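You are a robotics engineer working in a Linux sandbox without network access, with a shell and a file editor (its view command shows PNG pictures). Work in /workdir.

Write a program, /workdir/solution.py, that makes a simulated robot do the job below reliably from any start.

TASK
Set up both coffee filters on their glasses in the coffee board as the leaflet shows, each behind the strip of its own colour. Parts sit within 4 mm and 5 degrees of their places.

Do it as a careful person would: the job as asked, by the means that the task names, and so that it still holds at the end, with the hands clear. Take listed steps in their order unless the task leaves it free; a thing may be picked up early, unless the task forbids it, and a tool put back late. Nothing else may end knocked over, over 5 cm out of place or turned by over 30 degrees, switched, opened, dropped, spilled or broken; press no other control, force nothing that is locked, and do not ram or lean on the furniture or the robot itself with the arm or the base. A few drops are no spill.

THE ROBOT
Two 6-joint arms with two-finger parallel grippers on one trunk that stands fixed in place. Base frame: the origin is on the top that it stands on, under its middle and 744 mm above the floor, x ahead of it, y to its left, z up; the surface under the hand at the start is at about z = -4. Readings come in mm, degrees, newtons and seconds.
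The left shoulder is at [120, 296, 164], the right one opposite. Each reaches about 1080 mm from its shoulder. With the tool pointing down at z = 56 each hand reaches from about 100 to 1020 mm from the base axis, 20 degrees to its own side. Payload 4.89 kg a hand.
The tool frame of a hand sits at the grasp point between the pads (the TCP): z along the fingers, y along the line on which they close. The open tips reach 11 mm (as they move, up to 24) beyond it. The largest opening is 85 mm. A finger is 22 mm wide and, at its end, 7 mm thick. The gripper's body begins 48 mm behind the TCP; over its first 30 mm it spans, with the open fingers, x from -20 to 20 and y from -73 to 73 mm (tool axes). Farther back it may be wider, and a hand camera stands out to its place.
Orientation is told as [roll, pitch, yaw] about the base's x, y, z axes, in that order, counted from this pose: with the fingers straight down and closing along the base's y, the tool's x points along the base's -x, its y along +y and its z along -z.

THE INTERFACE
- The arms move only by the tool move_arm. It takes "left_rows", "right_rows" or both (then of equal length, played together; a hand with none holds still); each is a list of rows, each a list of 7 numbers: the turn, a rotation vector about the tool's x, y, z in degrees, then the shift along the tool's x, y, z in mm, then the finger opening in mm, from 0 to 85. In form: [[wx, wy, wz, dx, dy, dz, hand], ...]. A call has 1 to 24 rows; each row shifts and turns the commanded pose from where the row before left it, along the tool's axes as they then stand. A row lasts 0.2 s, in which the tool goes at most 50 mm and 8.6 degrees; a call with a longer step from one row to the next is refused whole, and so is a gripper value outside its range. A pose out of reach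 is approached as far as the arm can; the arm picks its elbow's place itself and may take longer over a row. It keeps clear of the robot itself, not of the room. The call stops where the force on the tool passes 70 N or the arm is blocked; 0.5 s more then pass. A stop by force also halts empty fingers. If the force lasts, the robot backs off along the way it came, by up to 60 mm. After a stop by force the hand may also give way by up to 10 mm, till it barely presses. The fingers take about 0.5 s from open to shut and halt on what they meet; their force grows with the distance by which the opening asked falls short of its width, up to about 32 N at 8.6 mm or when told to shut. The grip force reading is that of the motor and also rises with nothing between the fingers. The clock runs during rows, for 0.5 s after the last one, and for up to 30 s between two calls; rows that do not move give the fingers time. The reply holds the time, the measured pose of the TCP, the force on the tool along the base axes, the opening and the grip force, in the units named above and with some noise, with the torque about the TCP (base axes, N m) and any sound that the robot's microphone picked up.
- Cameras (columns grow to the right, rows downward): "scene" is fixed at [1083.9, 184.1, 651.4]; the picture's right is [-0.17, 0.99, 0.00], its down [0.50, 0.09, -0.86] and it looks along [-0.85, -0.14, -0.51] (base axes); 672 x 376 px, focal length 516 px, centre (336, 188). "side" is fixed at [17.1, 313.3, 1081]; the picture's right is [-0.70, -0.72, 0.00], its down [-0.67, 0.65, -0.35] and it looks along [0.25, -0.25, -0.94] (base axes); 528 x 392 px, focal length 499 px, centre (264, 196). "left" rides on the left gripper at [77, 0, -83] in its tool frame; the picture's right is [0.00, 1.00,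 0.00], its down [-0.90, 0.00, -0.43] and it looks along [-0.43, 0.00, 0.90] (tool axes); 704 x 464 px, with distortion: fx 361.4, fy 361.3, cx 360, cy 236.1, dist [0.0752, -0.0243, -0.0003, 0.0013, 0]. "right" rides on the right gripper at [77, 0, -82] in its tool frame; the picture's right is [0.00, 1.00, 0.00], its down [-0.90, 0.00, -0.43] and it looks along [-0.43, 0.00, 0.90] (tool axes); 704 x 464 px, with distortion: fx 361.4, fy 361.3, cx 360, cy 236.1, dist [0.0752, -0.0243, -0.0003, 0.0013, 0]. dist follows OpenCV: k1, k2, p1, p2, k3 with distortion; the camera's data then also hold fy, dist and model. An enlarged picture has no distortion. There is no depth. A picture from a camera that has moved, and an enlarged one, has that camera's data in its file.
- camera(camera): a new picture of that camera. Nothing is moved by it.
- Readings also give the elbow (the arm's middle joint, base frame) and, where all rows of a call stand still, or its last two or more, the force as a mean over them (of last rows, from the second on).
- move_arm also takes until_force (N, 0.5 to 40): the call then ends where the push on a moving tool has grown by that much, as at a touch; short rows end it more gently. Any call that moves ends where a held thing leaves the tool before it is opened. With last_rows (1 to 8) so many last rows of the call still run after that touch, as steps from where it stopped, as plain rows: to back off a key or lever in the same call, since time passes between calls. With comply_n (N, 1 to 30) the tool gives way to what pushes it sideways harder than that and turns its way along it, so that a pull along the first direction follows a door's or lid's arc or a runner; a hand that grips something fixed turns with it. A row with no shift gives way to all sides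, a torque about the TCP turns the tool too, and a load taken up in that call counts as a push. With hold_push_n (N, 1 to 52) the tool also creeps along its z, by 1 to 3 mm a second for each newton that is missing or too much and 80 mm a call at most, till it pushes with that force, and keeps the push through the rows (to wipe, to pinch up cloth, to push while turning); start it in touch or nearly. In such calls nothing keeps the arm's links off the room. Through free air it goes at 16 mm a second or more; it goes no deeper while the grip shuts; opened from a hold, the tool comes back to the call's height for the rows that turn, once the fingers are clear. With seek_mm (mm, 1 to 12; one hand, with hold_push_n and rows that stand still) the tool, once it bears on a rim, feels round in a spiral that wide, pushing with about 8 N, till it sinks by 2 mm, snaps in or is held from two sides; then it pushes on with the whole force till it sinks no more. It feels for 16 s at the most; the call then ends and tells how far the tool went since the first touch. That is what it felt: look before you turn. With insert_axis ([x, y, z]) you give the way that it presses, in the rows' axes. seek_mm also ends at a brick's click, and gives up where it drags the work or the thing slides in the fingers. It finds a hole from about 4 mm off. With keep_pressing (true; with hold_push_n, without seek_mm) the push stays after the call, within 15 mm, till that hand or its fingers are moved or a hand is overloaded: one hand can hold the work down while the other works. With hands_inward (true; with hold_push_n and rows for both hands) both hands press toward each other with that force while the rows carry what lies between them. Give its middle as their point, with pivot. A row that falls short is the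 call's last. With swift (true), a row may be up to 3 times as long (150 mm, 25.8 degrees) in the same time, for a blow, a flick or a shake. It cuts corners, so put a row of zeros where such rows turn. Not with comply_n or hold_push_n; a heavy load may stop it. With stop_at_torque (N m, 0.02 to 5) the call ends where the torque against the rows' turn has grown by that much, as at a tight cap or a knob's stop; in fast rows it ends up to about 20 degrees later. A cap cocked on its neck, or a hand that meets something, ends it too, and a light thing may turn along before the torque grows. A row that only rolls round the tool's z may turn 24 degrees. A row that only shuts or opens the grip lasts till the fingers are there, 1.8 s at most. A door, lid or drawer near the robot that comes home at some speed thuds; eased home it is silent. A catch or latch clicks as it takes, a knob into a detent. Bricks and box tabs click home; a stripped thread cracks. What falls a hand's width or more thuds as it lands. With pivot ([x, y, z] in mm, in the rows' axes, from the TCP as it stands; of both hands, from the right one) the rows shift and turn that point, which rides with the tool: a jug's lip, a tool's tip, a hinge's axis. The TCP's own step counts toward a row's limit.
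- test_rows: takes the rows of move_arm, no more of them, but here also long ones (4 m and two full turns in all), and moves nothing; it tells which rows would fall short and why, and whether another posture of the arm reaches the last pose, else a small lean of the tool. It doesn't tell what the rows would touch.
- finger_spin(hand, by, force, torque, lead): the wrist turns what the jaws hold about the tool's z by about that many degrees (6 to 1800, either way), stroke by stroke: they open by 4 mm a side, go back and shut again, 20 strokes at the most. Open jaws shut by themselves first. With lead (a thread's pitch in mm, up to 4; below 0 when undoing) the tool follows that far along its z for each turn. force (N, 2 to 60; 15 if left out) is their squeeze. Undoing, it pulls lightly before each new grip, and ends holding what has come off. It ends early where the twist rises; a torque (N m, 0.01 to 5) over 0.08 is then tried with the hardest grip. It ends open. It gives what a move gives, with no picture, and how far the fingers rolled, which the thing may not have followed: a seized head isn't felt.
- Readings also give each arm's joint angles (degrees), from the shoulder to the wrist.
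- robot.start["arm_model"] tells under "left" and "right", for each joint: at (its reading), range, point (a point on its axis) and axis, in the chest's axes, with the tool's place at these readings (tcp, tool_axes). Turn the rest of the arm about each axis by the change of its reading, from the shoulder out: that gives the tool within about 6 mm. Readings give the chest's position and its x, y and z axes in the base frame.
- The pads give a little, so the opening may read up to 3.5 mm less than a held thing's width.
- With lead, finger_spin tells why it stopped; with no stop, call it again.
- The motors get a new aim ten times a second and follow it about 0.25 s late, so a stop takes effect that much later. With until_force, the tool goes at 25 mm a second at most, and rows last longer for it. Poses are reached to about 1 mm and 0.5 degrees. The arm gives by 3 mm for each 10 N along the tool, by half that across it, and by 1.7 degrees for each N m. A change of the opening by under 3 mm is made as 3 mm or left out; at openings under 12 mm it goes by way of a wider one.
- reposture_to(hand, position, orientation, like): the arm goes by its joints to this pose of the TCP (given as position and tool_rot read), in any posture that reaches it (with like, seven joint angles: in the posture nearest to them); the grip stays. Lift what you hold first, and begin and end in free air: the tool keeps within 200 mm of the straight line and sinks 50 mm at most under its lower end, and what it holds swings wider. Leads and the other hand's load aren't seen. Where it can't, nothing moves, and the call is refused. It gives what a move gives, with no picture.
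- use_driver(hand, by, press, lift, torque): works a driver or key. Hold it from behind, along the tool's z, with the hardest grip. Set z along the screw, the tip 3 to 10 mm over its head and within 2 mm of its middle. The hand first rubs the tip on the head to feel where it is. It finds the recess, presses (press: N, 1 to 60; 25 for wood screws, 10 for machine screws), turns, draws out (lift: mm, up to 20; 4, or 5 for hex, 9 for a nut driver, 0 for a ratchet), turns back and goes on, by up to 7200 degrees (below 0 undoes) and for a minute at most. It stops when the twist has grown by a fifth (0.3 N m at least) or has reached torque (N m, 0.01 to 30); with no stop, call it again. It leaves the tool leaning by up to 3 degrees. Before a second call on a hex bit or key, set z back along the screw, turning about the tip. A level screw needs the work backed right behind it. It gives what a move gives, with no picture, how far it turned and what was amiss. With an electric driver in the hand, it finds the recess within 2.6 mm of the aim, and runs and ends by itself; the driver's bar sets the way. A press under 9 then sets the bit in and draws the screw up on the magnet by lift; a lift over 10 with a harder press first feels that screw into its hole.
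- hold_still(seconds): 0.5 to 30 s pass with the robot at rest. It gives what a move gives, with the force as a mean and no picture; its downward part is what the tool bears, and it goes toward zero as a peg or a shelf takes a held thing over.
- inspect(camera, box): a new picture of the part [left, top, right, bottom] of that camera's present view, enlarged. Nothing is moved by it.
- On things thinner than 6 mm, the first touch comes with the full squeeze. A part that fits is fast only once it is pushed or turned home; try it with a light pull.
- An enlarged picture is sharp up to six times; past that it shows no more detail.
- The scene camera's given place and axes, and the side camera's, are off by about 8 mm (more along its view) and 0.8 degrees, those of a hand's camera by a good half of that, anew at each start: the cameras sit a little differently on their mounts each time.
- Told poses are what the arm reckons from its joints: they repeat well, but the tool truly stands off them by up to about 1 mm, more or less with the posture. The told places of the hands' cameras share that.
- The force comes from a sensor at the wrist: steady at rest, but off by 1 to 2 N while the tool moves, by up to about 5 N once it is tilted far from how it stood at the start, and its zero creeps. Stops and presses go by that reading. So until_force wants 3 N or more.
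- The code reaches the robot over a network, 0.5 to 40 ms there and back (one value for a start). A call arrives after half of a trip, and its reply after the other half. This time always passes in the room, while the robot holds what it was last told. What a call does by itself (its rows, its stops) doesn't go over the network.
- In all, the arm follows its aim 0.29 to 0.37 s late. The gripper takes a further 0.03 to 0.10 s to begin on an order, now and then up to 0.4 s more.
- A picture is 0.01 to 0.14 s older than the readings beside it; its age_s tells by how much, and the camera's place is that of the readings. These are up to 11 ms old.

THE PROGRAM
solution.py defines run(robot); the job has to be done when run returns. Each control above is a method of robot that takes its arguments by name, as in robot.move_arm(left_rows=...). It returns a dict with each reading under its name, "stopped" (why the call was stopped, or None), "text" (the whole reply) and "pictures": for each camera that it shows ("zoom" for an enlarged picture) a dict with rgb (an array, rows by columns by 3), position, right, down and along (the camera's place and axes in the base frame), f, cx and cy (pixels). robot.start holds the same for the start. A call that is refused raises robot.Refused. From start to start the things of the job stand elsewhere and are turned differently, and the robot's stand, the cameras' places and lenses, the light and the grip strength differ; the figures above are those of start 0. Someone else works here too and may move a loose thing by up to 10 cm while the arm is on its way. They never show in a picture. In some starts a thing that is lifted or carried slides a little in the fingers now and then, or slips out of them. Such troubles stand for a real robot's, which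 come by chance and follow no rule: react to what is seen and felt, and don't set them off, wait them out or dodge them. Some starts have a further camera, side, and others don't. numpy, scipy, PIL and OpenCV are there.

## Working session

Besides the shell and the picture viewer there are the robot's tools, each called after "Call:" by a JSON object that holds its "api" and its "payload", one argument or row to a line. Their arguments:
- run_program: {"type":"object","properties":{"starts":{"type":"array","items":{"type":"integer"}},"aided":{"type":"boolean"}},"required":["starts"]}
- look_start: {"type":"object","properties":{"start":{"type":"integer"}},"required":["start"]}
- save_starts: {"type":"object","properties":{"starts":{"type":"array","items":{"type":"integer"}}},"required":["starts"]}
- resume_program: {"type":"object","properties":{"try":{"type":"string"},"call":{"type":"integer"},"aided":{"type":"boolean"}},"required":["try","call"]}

Start 0 reads:
time: 0.0
left_position: [371.5, 420.7, 342.7]
left_tool_rot: [0.0, 0.0, 0.0]
left_wrist_force: [0.0, 0.0, 0.0]
left_ft_torque: [0.0, 0.0, 0.0]
left_finger_gap: 85.3
left_finger_force: 0.1
left_joint angles: [-25.6, -29.2, 0.0, 111.9, 82.7, 90.0, -25.6]
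left_elbow: [-124.1, 324.1, 534.9]
right_position: [474.3, 7.5, 253.3]
right_tool_rot: [0.0, 0.0, 0.0]
right_wrist_force: [0.0, 0.0, 0.0]
right_ft_torque: [0.0, 0.0, 0.0]
right_finger_gap: 85.3
right_finger_force: 0.1
right_joint angles: [32.9, 13.2, 0.0, 89.0, 102.1, 90.0, 32.9]
right_elbow: [138.0, -362.1, 578.0]
chest position: [0.2, 0.1, 163.9]
chest axes: [[1.0, 0.0, 0.0], [0.0, 1.0, 0.0], [0.0, 0.0, 1.0]]
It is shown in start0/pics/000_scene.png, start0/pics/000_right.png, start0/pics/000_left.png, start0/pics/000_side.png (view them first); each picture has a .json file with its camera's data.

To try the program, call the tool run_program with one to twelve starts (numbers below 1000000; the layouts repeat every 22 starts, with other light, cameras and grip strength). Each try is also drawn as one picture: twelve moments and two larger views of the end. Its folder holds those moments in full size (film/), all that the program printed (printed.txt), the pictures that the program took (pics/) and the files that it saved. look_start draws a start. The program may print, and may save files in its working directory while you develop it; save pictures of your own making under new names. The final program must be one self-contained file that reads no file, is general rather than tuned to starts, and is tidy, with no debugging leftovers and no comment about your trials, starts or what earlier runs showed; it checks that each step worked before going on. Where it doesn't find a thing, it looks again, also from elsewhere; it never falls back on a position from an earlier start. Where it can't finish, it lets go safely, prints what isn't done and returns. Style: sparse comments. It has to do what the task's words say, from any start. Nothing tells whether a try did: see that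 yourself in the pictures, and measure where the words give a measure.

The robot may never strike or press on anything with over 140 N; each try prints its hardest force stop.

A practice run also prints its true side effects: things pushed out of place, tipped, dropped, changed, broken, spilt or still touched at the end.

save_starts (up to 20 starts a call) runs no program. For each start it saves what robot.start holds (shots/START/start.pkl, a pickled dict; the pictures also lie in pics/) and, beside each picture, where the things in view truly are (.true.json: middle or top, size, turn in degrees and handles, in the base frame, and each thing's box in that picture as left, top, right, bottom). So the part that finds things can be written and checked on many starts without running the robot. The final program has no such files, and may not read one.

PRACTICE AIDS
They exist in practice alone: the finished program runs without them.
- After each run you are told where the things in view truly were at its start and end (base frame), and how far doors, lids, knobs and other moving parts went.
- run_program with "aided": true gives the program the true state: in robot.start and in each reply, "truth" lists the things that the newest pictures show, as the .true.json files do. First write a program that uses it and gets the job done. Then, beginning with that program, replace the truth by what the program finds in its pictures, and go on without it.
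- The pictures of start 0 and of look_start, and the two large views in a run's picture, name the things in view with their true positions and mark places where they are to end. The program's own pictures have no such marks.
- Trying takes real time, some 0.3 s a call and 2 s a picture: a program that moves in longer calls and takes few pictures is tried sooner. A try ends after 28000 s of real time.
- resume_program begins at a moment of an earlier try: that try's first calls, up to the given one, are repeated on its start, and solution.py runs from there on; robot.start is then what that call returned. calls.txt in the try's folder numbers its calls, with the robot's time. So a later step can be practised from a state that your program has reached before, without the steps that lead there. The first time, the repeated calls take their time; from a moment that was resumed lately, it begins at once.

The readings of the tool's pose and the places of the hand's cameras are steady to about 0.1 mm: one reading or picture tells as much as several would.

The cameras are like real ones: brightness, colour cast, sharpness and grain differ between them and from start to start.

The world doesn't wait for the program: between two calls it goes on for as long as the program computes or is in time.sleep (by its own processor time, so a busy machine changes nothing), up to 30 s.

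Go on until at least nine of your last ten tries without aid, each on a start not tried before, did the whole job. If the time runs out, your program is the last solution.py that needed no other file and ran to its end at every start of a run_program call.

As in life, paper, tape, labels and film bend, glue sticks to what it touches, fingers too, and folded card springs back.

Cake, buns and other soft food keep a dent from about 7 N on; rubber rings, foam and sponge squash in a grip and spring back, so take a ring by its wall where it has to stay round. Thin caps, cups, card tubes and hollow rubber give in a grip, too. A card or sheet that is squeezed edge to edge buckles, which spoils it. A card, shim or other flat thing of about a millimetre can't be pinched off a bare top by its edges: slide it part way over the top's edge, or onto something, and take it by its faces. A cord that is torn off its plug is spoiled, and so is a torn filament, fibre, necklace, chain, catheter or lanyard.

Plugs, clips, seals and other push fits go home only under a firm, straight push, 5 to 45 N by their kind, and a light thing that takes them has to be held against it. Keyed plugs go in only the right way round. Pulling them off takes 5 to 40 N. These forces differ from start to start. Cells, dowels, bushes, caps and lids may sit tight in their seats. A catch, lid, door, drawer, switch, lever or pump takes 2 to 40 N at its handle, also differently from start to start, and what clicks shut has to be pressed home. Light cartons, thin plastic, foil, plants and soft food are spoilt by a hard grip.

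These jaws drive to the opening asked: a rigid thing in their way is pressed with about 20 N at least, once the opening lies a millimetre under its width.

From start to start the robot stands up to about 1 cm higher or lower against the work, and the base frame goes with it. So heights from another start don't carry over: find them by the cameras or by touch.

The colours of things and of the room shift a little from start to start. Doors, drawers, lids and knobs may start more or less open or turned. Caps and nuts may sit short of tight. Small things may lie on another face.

```bash
cd /workdir; ls -laR . | head -50; cat start0/pics/*.json; nproc; free -g
```

```text
.:
total 16
drwxr-xr-x  4 agent agent 4096 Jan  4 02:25 .
drwxr-xr-x 22 root  root  4096 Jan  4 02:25 ..
drwxr-xr-x  2 agent agent 4096 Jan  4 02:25 pics
drwxr-xr-x  3 agent agent 4096 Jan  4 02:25 start0

./pics:
total 8
drwxr-xr-x 2 agent agent 4096 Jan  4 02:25 .
drwxr-xr-x 4 agent agent 4096 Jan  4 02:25 ..

./start0:
total 12
drwxr-xr-x 3 agent agent 4096 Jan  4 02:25 .
drwxr-xr-x 4 agent agent 4096 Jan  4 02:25 ..
drwxr-xr-x 2 agent agent 4096 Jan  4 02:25 pics

./start0/pics:
total 1628
drwxr-xr-x 2 agent agent   4096 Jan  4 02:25 .
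drwxr-xr-x 3 agent agent   4096 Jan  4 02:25 ..
-rw-r--r-- 1 agent agent    268 Jan  1  1970 000_left.json
-rw-r--r-- 1 agent agent 480601 Jan  1  1970 000_left.png
-rw-r--r-- 1 agent agent    269 Jan  1  1970 000_right.json
-rw-r--r-- 1 agent agent 431162 Jan  1  1970 000_right.png
-rw-r--r-- 1 agent agent    196 Jan  1  1970 000_scene.json
-rw-r--r-- 1 agent agent 378617 Jan  1  1970 000_scene.png
-rw-r--r-- 1 agent agent    194 Jan  1  1970 000_side.json
-rw-r--r-- 1 agent agent 342168 Jan  1  1970 000_side.png
{"position": [293.9, 419.8, 425.4], "right": [-0.0011, 1.0, -0.0], "down": [0.9028, 0.001, 0.4299], "along": [0.4299, 0.0005, -0.9028], "f": 361.4, "cx": 360.0, "cy": 236.1, "fy": 361.3, "dist": [0.0752, -0.0243, -0.0003, 0.0013, 0], "model": "radial", "age_s": 0.021}{"position": [397.3, 8.5, 337.0], "right": [-0.001, 1.0, -0.0003], "down": [0.9028, 0.0011, 0.4302], "along": [0.4302, 0.0001, -0.9028], "f": 361.4, "cx": 360.0, "cy": 236.1, "fy": 361.3, "dist": [0.0752, -0.0243, -0.0003, 0.0013, 0], "model": "radial", "age_s": 0.023}{"position": [1083.9, 184.1, 651.4], "right": [-0.1675, 0.9859, 0.0], "down": [0.5013, 0.0851, -0.8611], "along": [-0.8489, -0.1442, -0.5084], "f": 516.5, "cx": 336.0, "cy": 188.0, "age_s": 0.028}{"position": [17.1, 313.3, 1081.0], "right": [-0.6969, -0.7171, 0.0], "down": [-0.6712, 0.6523, -0.352], "along": [0.2524, -0.2453, -0.936], "f": 498.7, "cx": 264.0, "cy": 196.0, "age_s": 0.025}2
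               total        used        free      shared  buff/cache   available
Mem:               3           0           3           0           0           3
Swap:              0           0           0
```

View /workdir/start0/pics/000_scene.png

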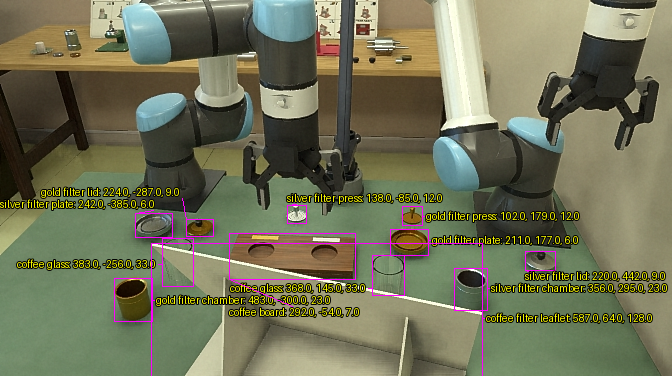

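View /workdir/start0/pics/000_right.png

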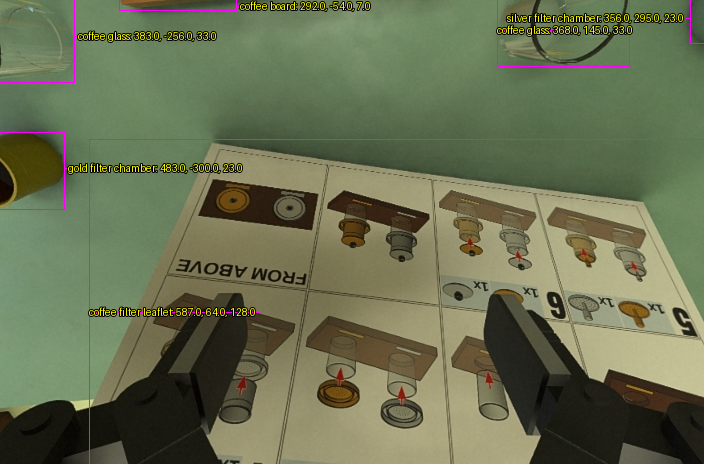

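View /workdir/start0/pics/000_left.png

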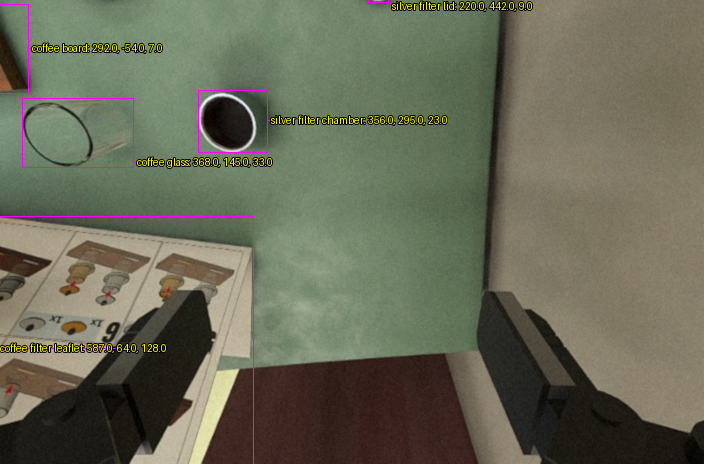

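View /workdir/start0/pics/000_side.png

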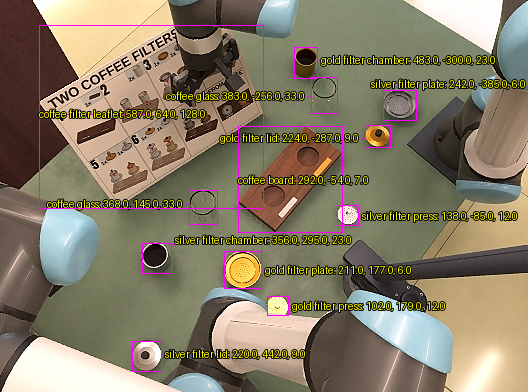

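Call:
{"api": "save_starts", "payload": {
  "starts": [0,1,2,3,4,5,6,7,8,9,10,11,12,13,14,15,16,17,18,19]
}}

```text
shots/0: start.pkl, pics/000_scene.true.json, pics/000_right.true.json, pics/000_left.true.json, pics/000_side.true.json
shots/1: start.pkl, pics/000_scene.true.json, pics/000_right.true.json, pics/000_left.true.json, pics/000_side.true.json
shots/2: start.pkl, pics/000_scene.true.json, pics/000_right.true.json, pics/000_left.true.json, pics/000_side.true.json
shots/3: start.pkl, pics/000_scene.true.json, pics/000_right.true.json, pics/000_left.true.json, pics/000_side.true.json
shots/4: start.pkl, pics/000_scene.true.json, pics/000_right.true.json, pics/000_left.true.json, pics/000_side.true.json
shots/5: start.pkl, pics/000_scene.true.json, pics/000_right.true.json, pics/000_left.true.json, pics/000_side.true.json
shots/6: start.pkl, pics/000_scene.true.json, pics/000_right.true.json, pics/000_left.true.json, pics/000_side.true.json
shots/7: start.pkl, pics/000_scene.true.json, pics/000_right.true.json, pics/000_left.true.json, pics/000_side.true.json
shots/8: start.pkl, pics/000_scene.true.json, pics/000_right.true.json, pics/000_left.true.json, pics/000_side.true.json
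shots/9: start.pkl, pics/000_scene.true.json, pics/000_right.true.json, pics/000_left.true.json, pics/000_side.true.json
shots/10: start.pkl, pics/000_scene.true.json, pics/000_right.true.json, pics/000_left.true.json, pics/000_side.true.json
shots/11: start.pkl, pics/000_scene.true.json, pics/000_right.true.json, pics/000_left.true.json, pics/000_side.true.json
shots/12: start.pkl, pics/000_scene.true.json, pics/000_right.true.json, pics/000_left.true.json, pics/000_side.true.json
shots/13: start.pkl, pics/000_scene.true.json, pics/000_right.true.json, pics/000_left.true.json, pics/000_side.true.json
shots/14: start.pkl, pics/000_scene.true.json, pics/000_right.true.json, pics/000_left.true.json, pics/000_side.true.json
shots/15: start.pkl, pics/000_scene.true.json, pics/000_right.true.json, pics/000_left.true.json, pics/000_side.true.json
shots/16: start.pkl, pics/000_scene.true.json, pics/000_right.true.json, pics/000_left.true.json, pics/000_side.true.json
shots/17: start.pkl, pics/000_scene.true.json, pics/000_right.true.json, pics/000_left.true.json, pics/000_side.true.json
shots/18: start.pkl, pics/000_scene.true.json, pics/000_right.true.json, pics/000_left.true.json, pics/000_side.true.json
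shots/19: start.pkl, pics/000_scene.true.json, pics/000_right.true.json, pics/000_left.true.json, pics/000_side.true.json
```

Call:
{"api": "save_starts", "payload": {
  "starts": [20,21,22,23,24,25,26,27,28,29,30,31,32,33,34,35,36,37,38,39]
}}

```text
shots/20: start.pkl, pics/000_scene.true.json, pics/000_right.true.json, pics/000_left.true.json, pics/000_side.true.json
shots/21: start.pkl, pics/000_scene.true.json, pics/000_right.true.json, pics/000_left.true.json, pics/000_side.true.json
shots/22: start.pkl, pics/000_scene.true.json, pics/000_right.true.json, pics/000_left.true.json, pics/000_side.true.json
shots/23: start.pkl, pics/000_scene.true.json, pics/000_right.true.json, pics/000_left.true.json, pics/000_side.true.json
shots/24: start.pkl, pics/000_scene.true.json, pics/000_right.true.json, pics/000_left.true.json, pics/000_side.true.json
shots/25: start.pkl, pics/000_scene.true.json, pics/000_right.true.json, pics/000_left.true.json, pics/000_side.true.json
shots/26: start.pkl, pics/000_scene.true.json, pics/000_right.true.json, pics/000_left.true.json, pics/000_side.true.json
shots/27: start.pkl, pics/000_scene.true.json, pics/000_right.true.json, pics/000_left.true.json, pics/000_side.true.json
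shots/28: start.pkl, pics/000_scene.true.json, pics/000_right.true.json, pics/000_left.true.json, pics/000_side.true.json
shots/29: start.pkl, pics/000_scene.true.json, pics/000_right.true.json, pics/000_left.true.json, pics/000_side.true.json
shots/30: start.pkl, pics/000_scene.true.json, pics/000_right.true.json, pics/000_left.true.json, pics/000_side.true.json
shots/31: start.pkl, pics/000_scene.true.json, pics/000_right.true.json, pics/000_left.true.json, pics/000_side.true.json
shots/32: start.pkl, pics/000_scene.true.json, pics/000_right.true.json, pics/000_left.true.json, pics/000_side.true.json
shots/33: start.pkl, pics/000_scene.true.json, pics/000_right.true.json, pics/000_left.true.json, pics/000_side.true.json
shots/34: start.pkl, pics/000_scene.true.json, pics/000_right.true.json, pics/000_left.true.json, pics/000_side.true.json
shots/35: start.pkl, pics/000_scene.true.json, pics/000_right.true.json, pics/000_left.true.json, pics/000_side.true.json
shots/36: start.pkl, pics/000_scene.true.json, pics/000_right.true.json, pics/000_left.true.json, pics/000_side.true.json
shots/37: start.pkl, pics/000_scene.true.json, pics/000_right.true.json, pics/000_left.true.json, pics/000_side.true.json
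shots/38: start.pkl, pics/000_scene.true.json, pics/000_right.true.json, pics/000_left.true.json, pics/000_side.true.json
shots/39: start.pkl, pics/000_scene.true.json, pics/000_right.true.json, pics/000_left.true.json, pics/000_side.true.json
```

```bash
cd /workdir; ls shots/0 shots/0/pics; cat shots/0/pics/000_side.true.json; python3 -c "
import pickle
d=pickle.load(open('shots/0/start.pkl','rb'))
for k,v in d.items():
    if k=='pictures':
        for c,p in v.items(): print(c,{a:(b.shape if hasattr(b,'shape') else b) for a,b in p.items()})
    else: print(k,v)
"; python3 -V; pip list 2>/dev/null
```

```text
shots/0:
pics
start.pkl

shots/0/pics:
000_left.json
000_left.png
000_left.true.json
000_right.json
000_right.png
000_right.true.json
000_scene.json
000_scene.png
000_scene.true.json
000_side.json
000_side.png
000_side.true.json
{"time_s": 0.0, "things": [{"name": "coffee glass", "centre": [368.0, 145.0, 33.0], "size": [58.0, 58.0, 75.0], "yaw": -76.0, "tilt": 0, "foot_top_z": [-4.0, 71.0], "box": [189, 190, 217, 224]}, {"name": "silver filter plate", "centre": [242.0, -385.0, 6.0], "size": [80.0, 80.0, 21.0], "yaw": -151.0, "tilt": 0, "foot_top_z": [-4.0, 17.0], "box": [383, 90, 416, 120]}, {"name": "silver filter chamber", "centre": [356.0, 295.0, 23.0], "size": [55.0, 55.0, 55.0], "yaw": 79.0, "tilt": 0, "foot_top_z": [-4.0, 51.0], "box": [142, 243, 171, 273]}, {"name": "silver filter press", "centre": [138.0, -85.0, 12.0], "size": [46.0, 46.0, 32.0], "yaw": -169.0, "tilt": 0, "foot_top_z": [-4.0, 28.0], "box": [337, 205, 358, 225]}, {"name": "silver filter lid", "centre": [220.0, 442.0, 9.0], "size": [59.0, 59.0, 27.0], "yaw": 133.0, "tilt": 0, "foot_top_z": [-4.0, 23.0], "box": [132, 341, 161, 371]}, {"name": "coffee glass", "centre": [383.0, -256.0, 33.0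], "size": [58.0, 58.0, 75.0], "yaw": -69.0, "tilt": 0, "foot_top_z": [-4.0, 71.0], "box": [311, 77, 337, 113]}, {"name": "gold filter plate", "centre": [211.0, 177.0, 6.0], "size": [80.0, 80.0, 21.0], "yaw": -83.0, "tilt": 0, "foot_top_z": [-4.0, 17.0], "box": [224, 251, 261, 288]}, {"name": "gold filter chamber", "centre": [483.0, -300.0, 23.0], "size": [55.0, 55.0, 55.0], "yaw": 77.0, "tilt": 0, "foot_top_z": [-4.0, 51.0], "box": [294, 47, 317, 78]}, {"name": "gold filter press", "centre": [102.0, 179.0, 12.0], "size": [46.0, 46.0, 32.0], "yaw": 83.0, "tilt": 0, "foot_top_z": [-4.0, 28.0], "box": [267, 296, 288, 315]}, {"name": "gold filter lid", "centre": [224.0, -287.0, 9.0], "size": [59.0, 59.0, 27.0], "yaw": 101.0, "tilt": 0, "foot_top_z": [-4.0, 23.0], "box": [365, 125, 390, 147]}, {"name": "coffee filter leaflet", "centre": [587.0, 64.0, 128.0], "size": [420.0, 193.0, 265.0], "yaw": -98.0, "tilt": 0, "foot_top_z": [-4.0, 261.0], "box": [39, 25, 263, 208]}, {"name": "coffee board", "centre": [292.0, -54.0, 7.0], "size": [250.0, 110.0, 22.0], "yaw": -84.0, "tilt": 0, "foot_top_z": [-4.0, 18.0], "box": [238, 126, 342, 232]}]}stopped None
text time: 0.0
left_position: [371.5, 420.7, 342.7]
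left_tool_rot: [0.0, 0.0, 0.0]
left_wrist_force: [0.0, 0.0, 0.0]
left_ft_torque: [0.0, 0.0, 0.0]
left_finger_gap: 85.3
left_finger_force: 0.1
left_joint angles: [-25.6, -29.2, 0.0, 111.9, 82.7, 90.0, -25.6]
left_elbow: [-124.1, 324.1, 534.9]
right_position: [474.3, 7.5, 253.3]
right_tool_rot: [0.0, 0.0, 0.0]
right_wrist_force: [0.0, 0.0, 0.0]
right_ft_torque: [0.0, 0.0, 0.0]
right_finger_gap: 85.3
right_finger_force: 0.1
right_joint angles: [32.9, 13.2, 0.0, 89.0, 102.1, 90.0, 32.9]
right_elbow: [138.0, -362.1, 578.0]
chest position: [0.2, 0.1, 163.9]
chest axes: [[1.0, 0.0, 0.0], [0.0, 1.0, 0.0], [0.0, 0.0, 1.0]]
time 0.0
left_position [371.5, 420.7, 342.7]
left_tool_rot [0.0, 0.0, 0.0]
left_wrist_force [0.0, 0.0, 0.0]
left_ft_torque [0.0, 0.0, 0.0]
left_finger_gap 85.3
left_finger_force 0.1
left_joint angles [-25.6, -29.2, 0.0, 111.9, 82.7, 90.0, -25.6]
left_elbow [-124.1, 324.1, 534.9]
right_position [474.3, 7.5, 253.3]
right_tool_rot [0.0, 0.0, 0.0]
right_wrist_force [0.0, 0.0, 0.0]
right_ft_torque [0.0, 0.0, 0.0]
right_finger_gap 85.3
right_finger_force 0.1
right_joint angles [32.9, 13.2, 0.0, 89.0, 102.1, 90.0, 32.9]
right_elbow [138.0, -362.1, 578.0]
chest position [0.2, 0.1, 163.9]
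chest axes [[1.0, 0.0, 0.0], [0.0, 1.0, 0.0], [0.0, 0.0, 1.0]]
scene {'position': (3,), 'right': (3,), 'down': (3,), 'along': (3,), 'f': 516.5, 'cx': 336.0, 'cy': 188.0, 'age_s': 0.028, 'rgb': (376, 672, 3)}
right {'position': (3,), 'right': (3,), 'down': (3,), 'along': (3,), 'f': 361.4, 'cx': 360.0, 'cy': 236.1, 'fy': 361.3, 'dist': (5,), 'model': 'radial', 'age_s': 0.023, 'rgb': (464, 704, 3)}
left {'position': (3,), 'right': (3,), 'down': (3,), 'along': (3,), 'f': 361.4, 'cx': 360.0, 'cy': 236.1, 'fy': 361.3, 'dist': (5,), 'model': 'radial', 'age_s': 0.021, 'rgb': (464, 704, 3)}
side {'position': (3,), 'right': (3,), 'down': (3,), 'along': (3,), 'f': 498.7, 'cx': 264.0, 'cy': 196.0, 'age_s': 0.025, 'rgb': (392, 528, 3)}
arm_model {'left': {'at': [-25.61, -29.22, 0.0, 111.91, 82.66, 90.02, -25.61], 'range': [[-170.0, 170.0], [-95.0, 112.0], [0.0, 0.0], [2.0, 164.0], [-66.0, 273.0], [-170.0, 170.0], [-175.0, 175.0]], 'point': [[60.0, 420.0, 0.0], [119.6, 295.6, 0.0], [119.6, 295.6, 0.0], [-124.1, 324.0, 371.0], [226.6, 492.1, 420.9], [281.4, 377.5, 420.9], [371.6, 420.8, 320.8]], 'axis': [[0.0, 0.0, -1.0], [-0.4322, 0.9018, 0.0], [0.0, 0.0, 0.0], [-0.4322, 0.9018, 0.0], [0.4322, -0.9018, 0.0], [0.9018, 0.4322, -0.0004], [0.0006, -0.0002, 1.0]], 'slides': [False, False, False, False, False, False, False], 'tcp': [371.5, 420.8, 178.8], 'tool_axes': [[-1.0, 0.0, 0.0006], [0.0, 1.0, 0.0002], [-0.0006, 0.0002, -1.0]]}, 'right': {'at': [32.87, 13.18, 0.0, 88.96, 102.14, 89.99, 32.86], 'range': [[-170.0, 170.0], [-95.0, 112.0], [0.0, 0.0], [2.0, 164.0], [-66.0, 273.0], [-170.0, 170.0], [-175.0, 175.0]], 'point': [[60.0, -420.0, 0.0], [-14.9, -304.1, 0.0], [-14.9, -304.1, 0.0], [137.6, -361.5, 413.8], [459.5, -153.5, 331.4], [390.5, -46.8, 331.4], [474.5, 7.4, 231.3]], 'axis':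 [[0.0, 0.0, 1.0], [-0.5428, 0.8399, 0.0], [0.0, 0.0, 0.0], [-0.5428, 0.8399, 0.0], [0.5428, -0.8399, 0.0], [-0.8399, -0.5428, 0.0001], [-0.0002, 0.0001, -1.0]], 'slides': [False, False, False, False, False, False, False], 'tcp': [474.5, 7.4, 89.3], 'tool_axes': [[-1.0, -0.0002, 0.0002], [-0.0002, 1.0, 0.0001], [-0.0002, 0.0001, -1.0]]}}
Python 3.13.15
```

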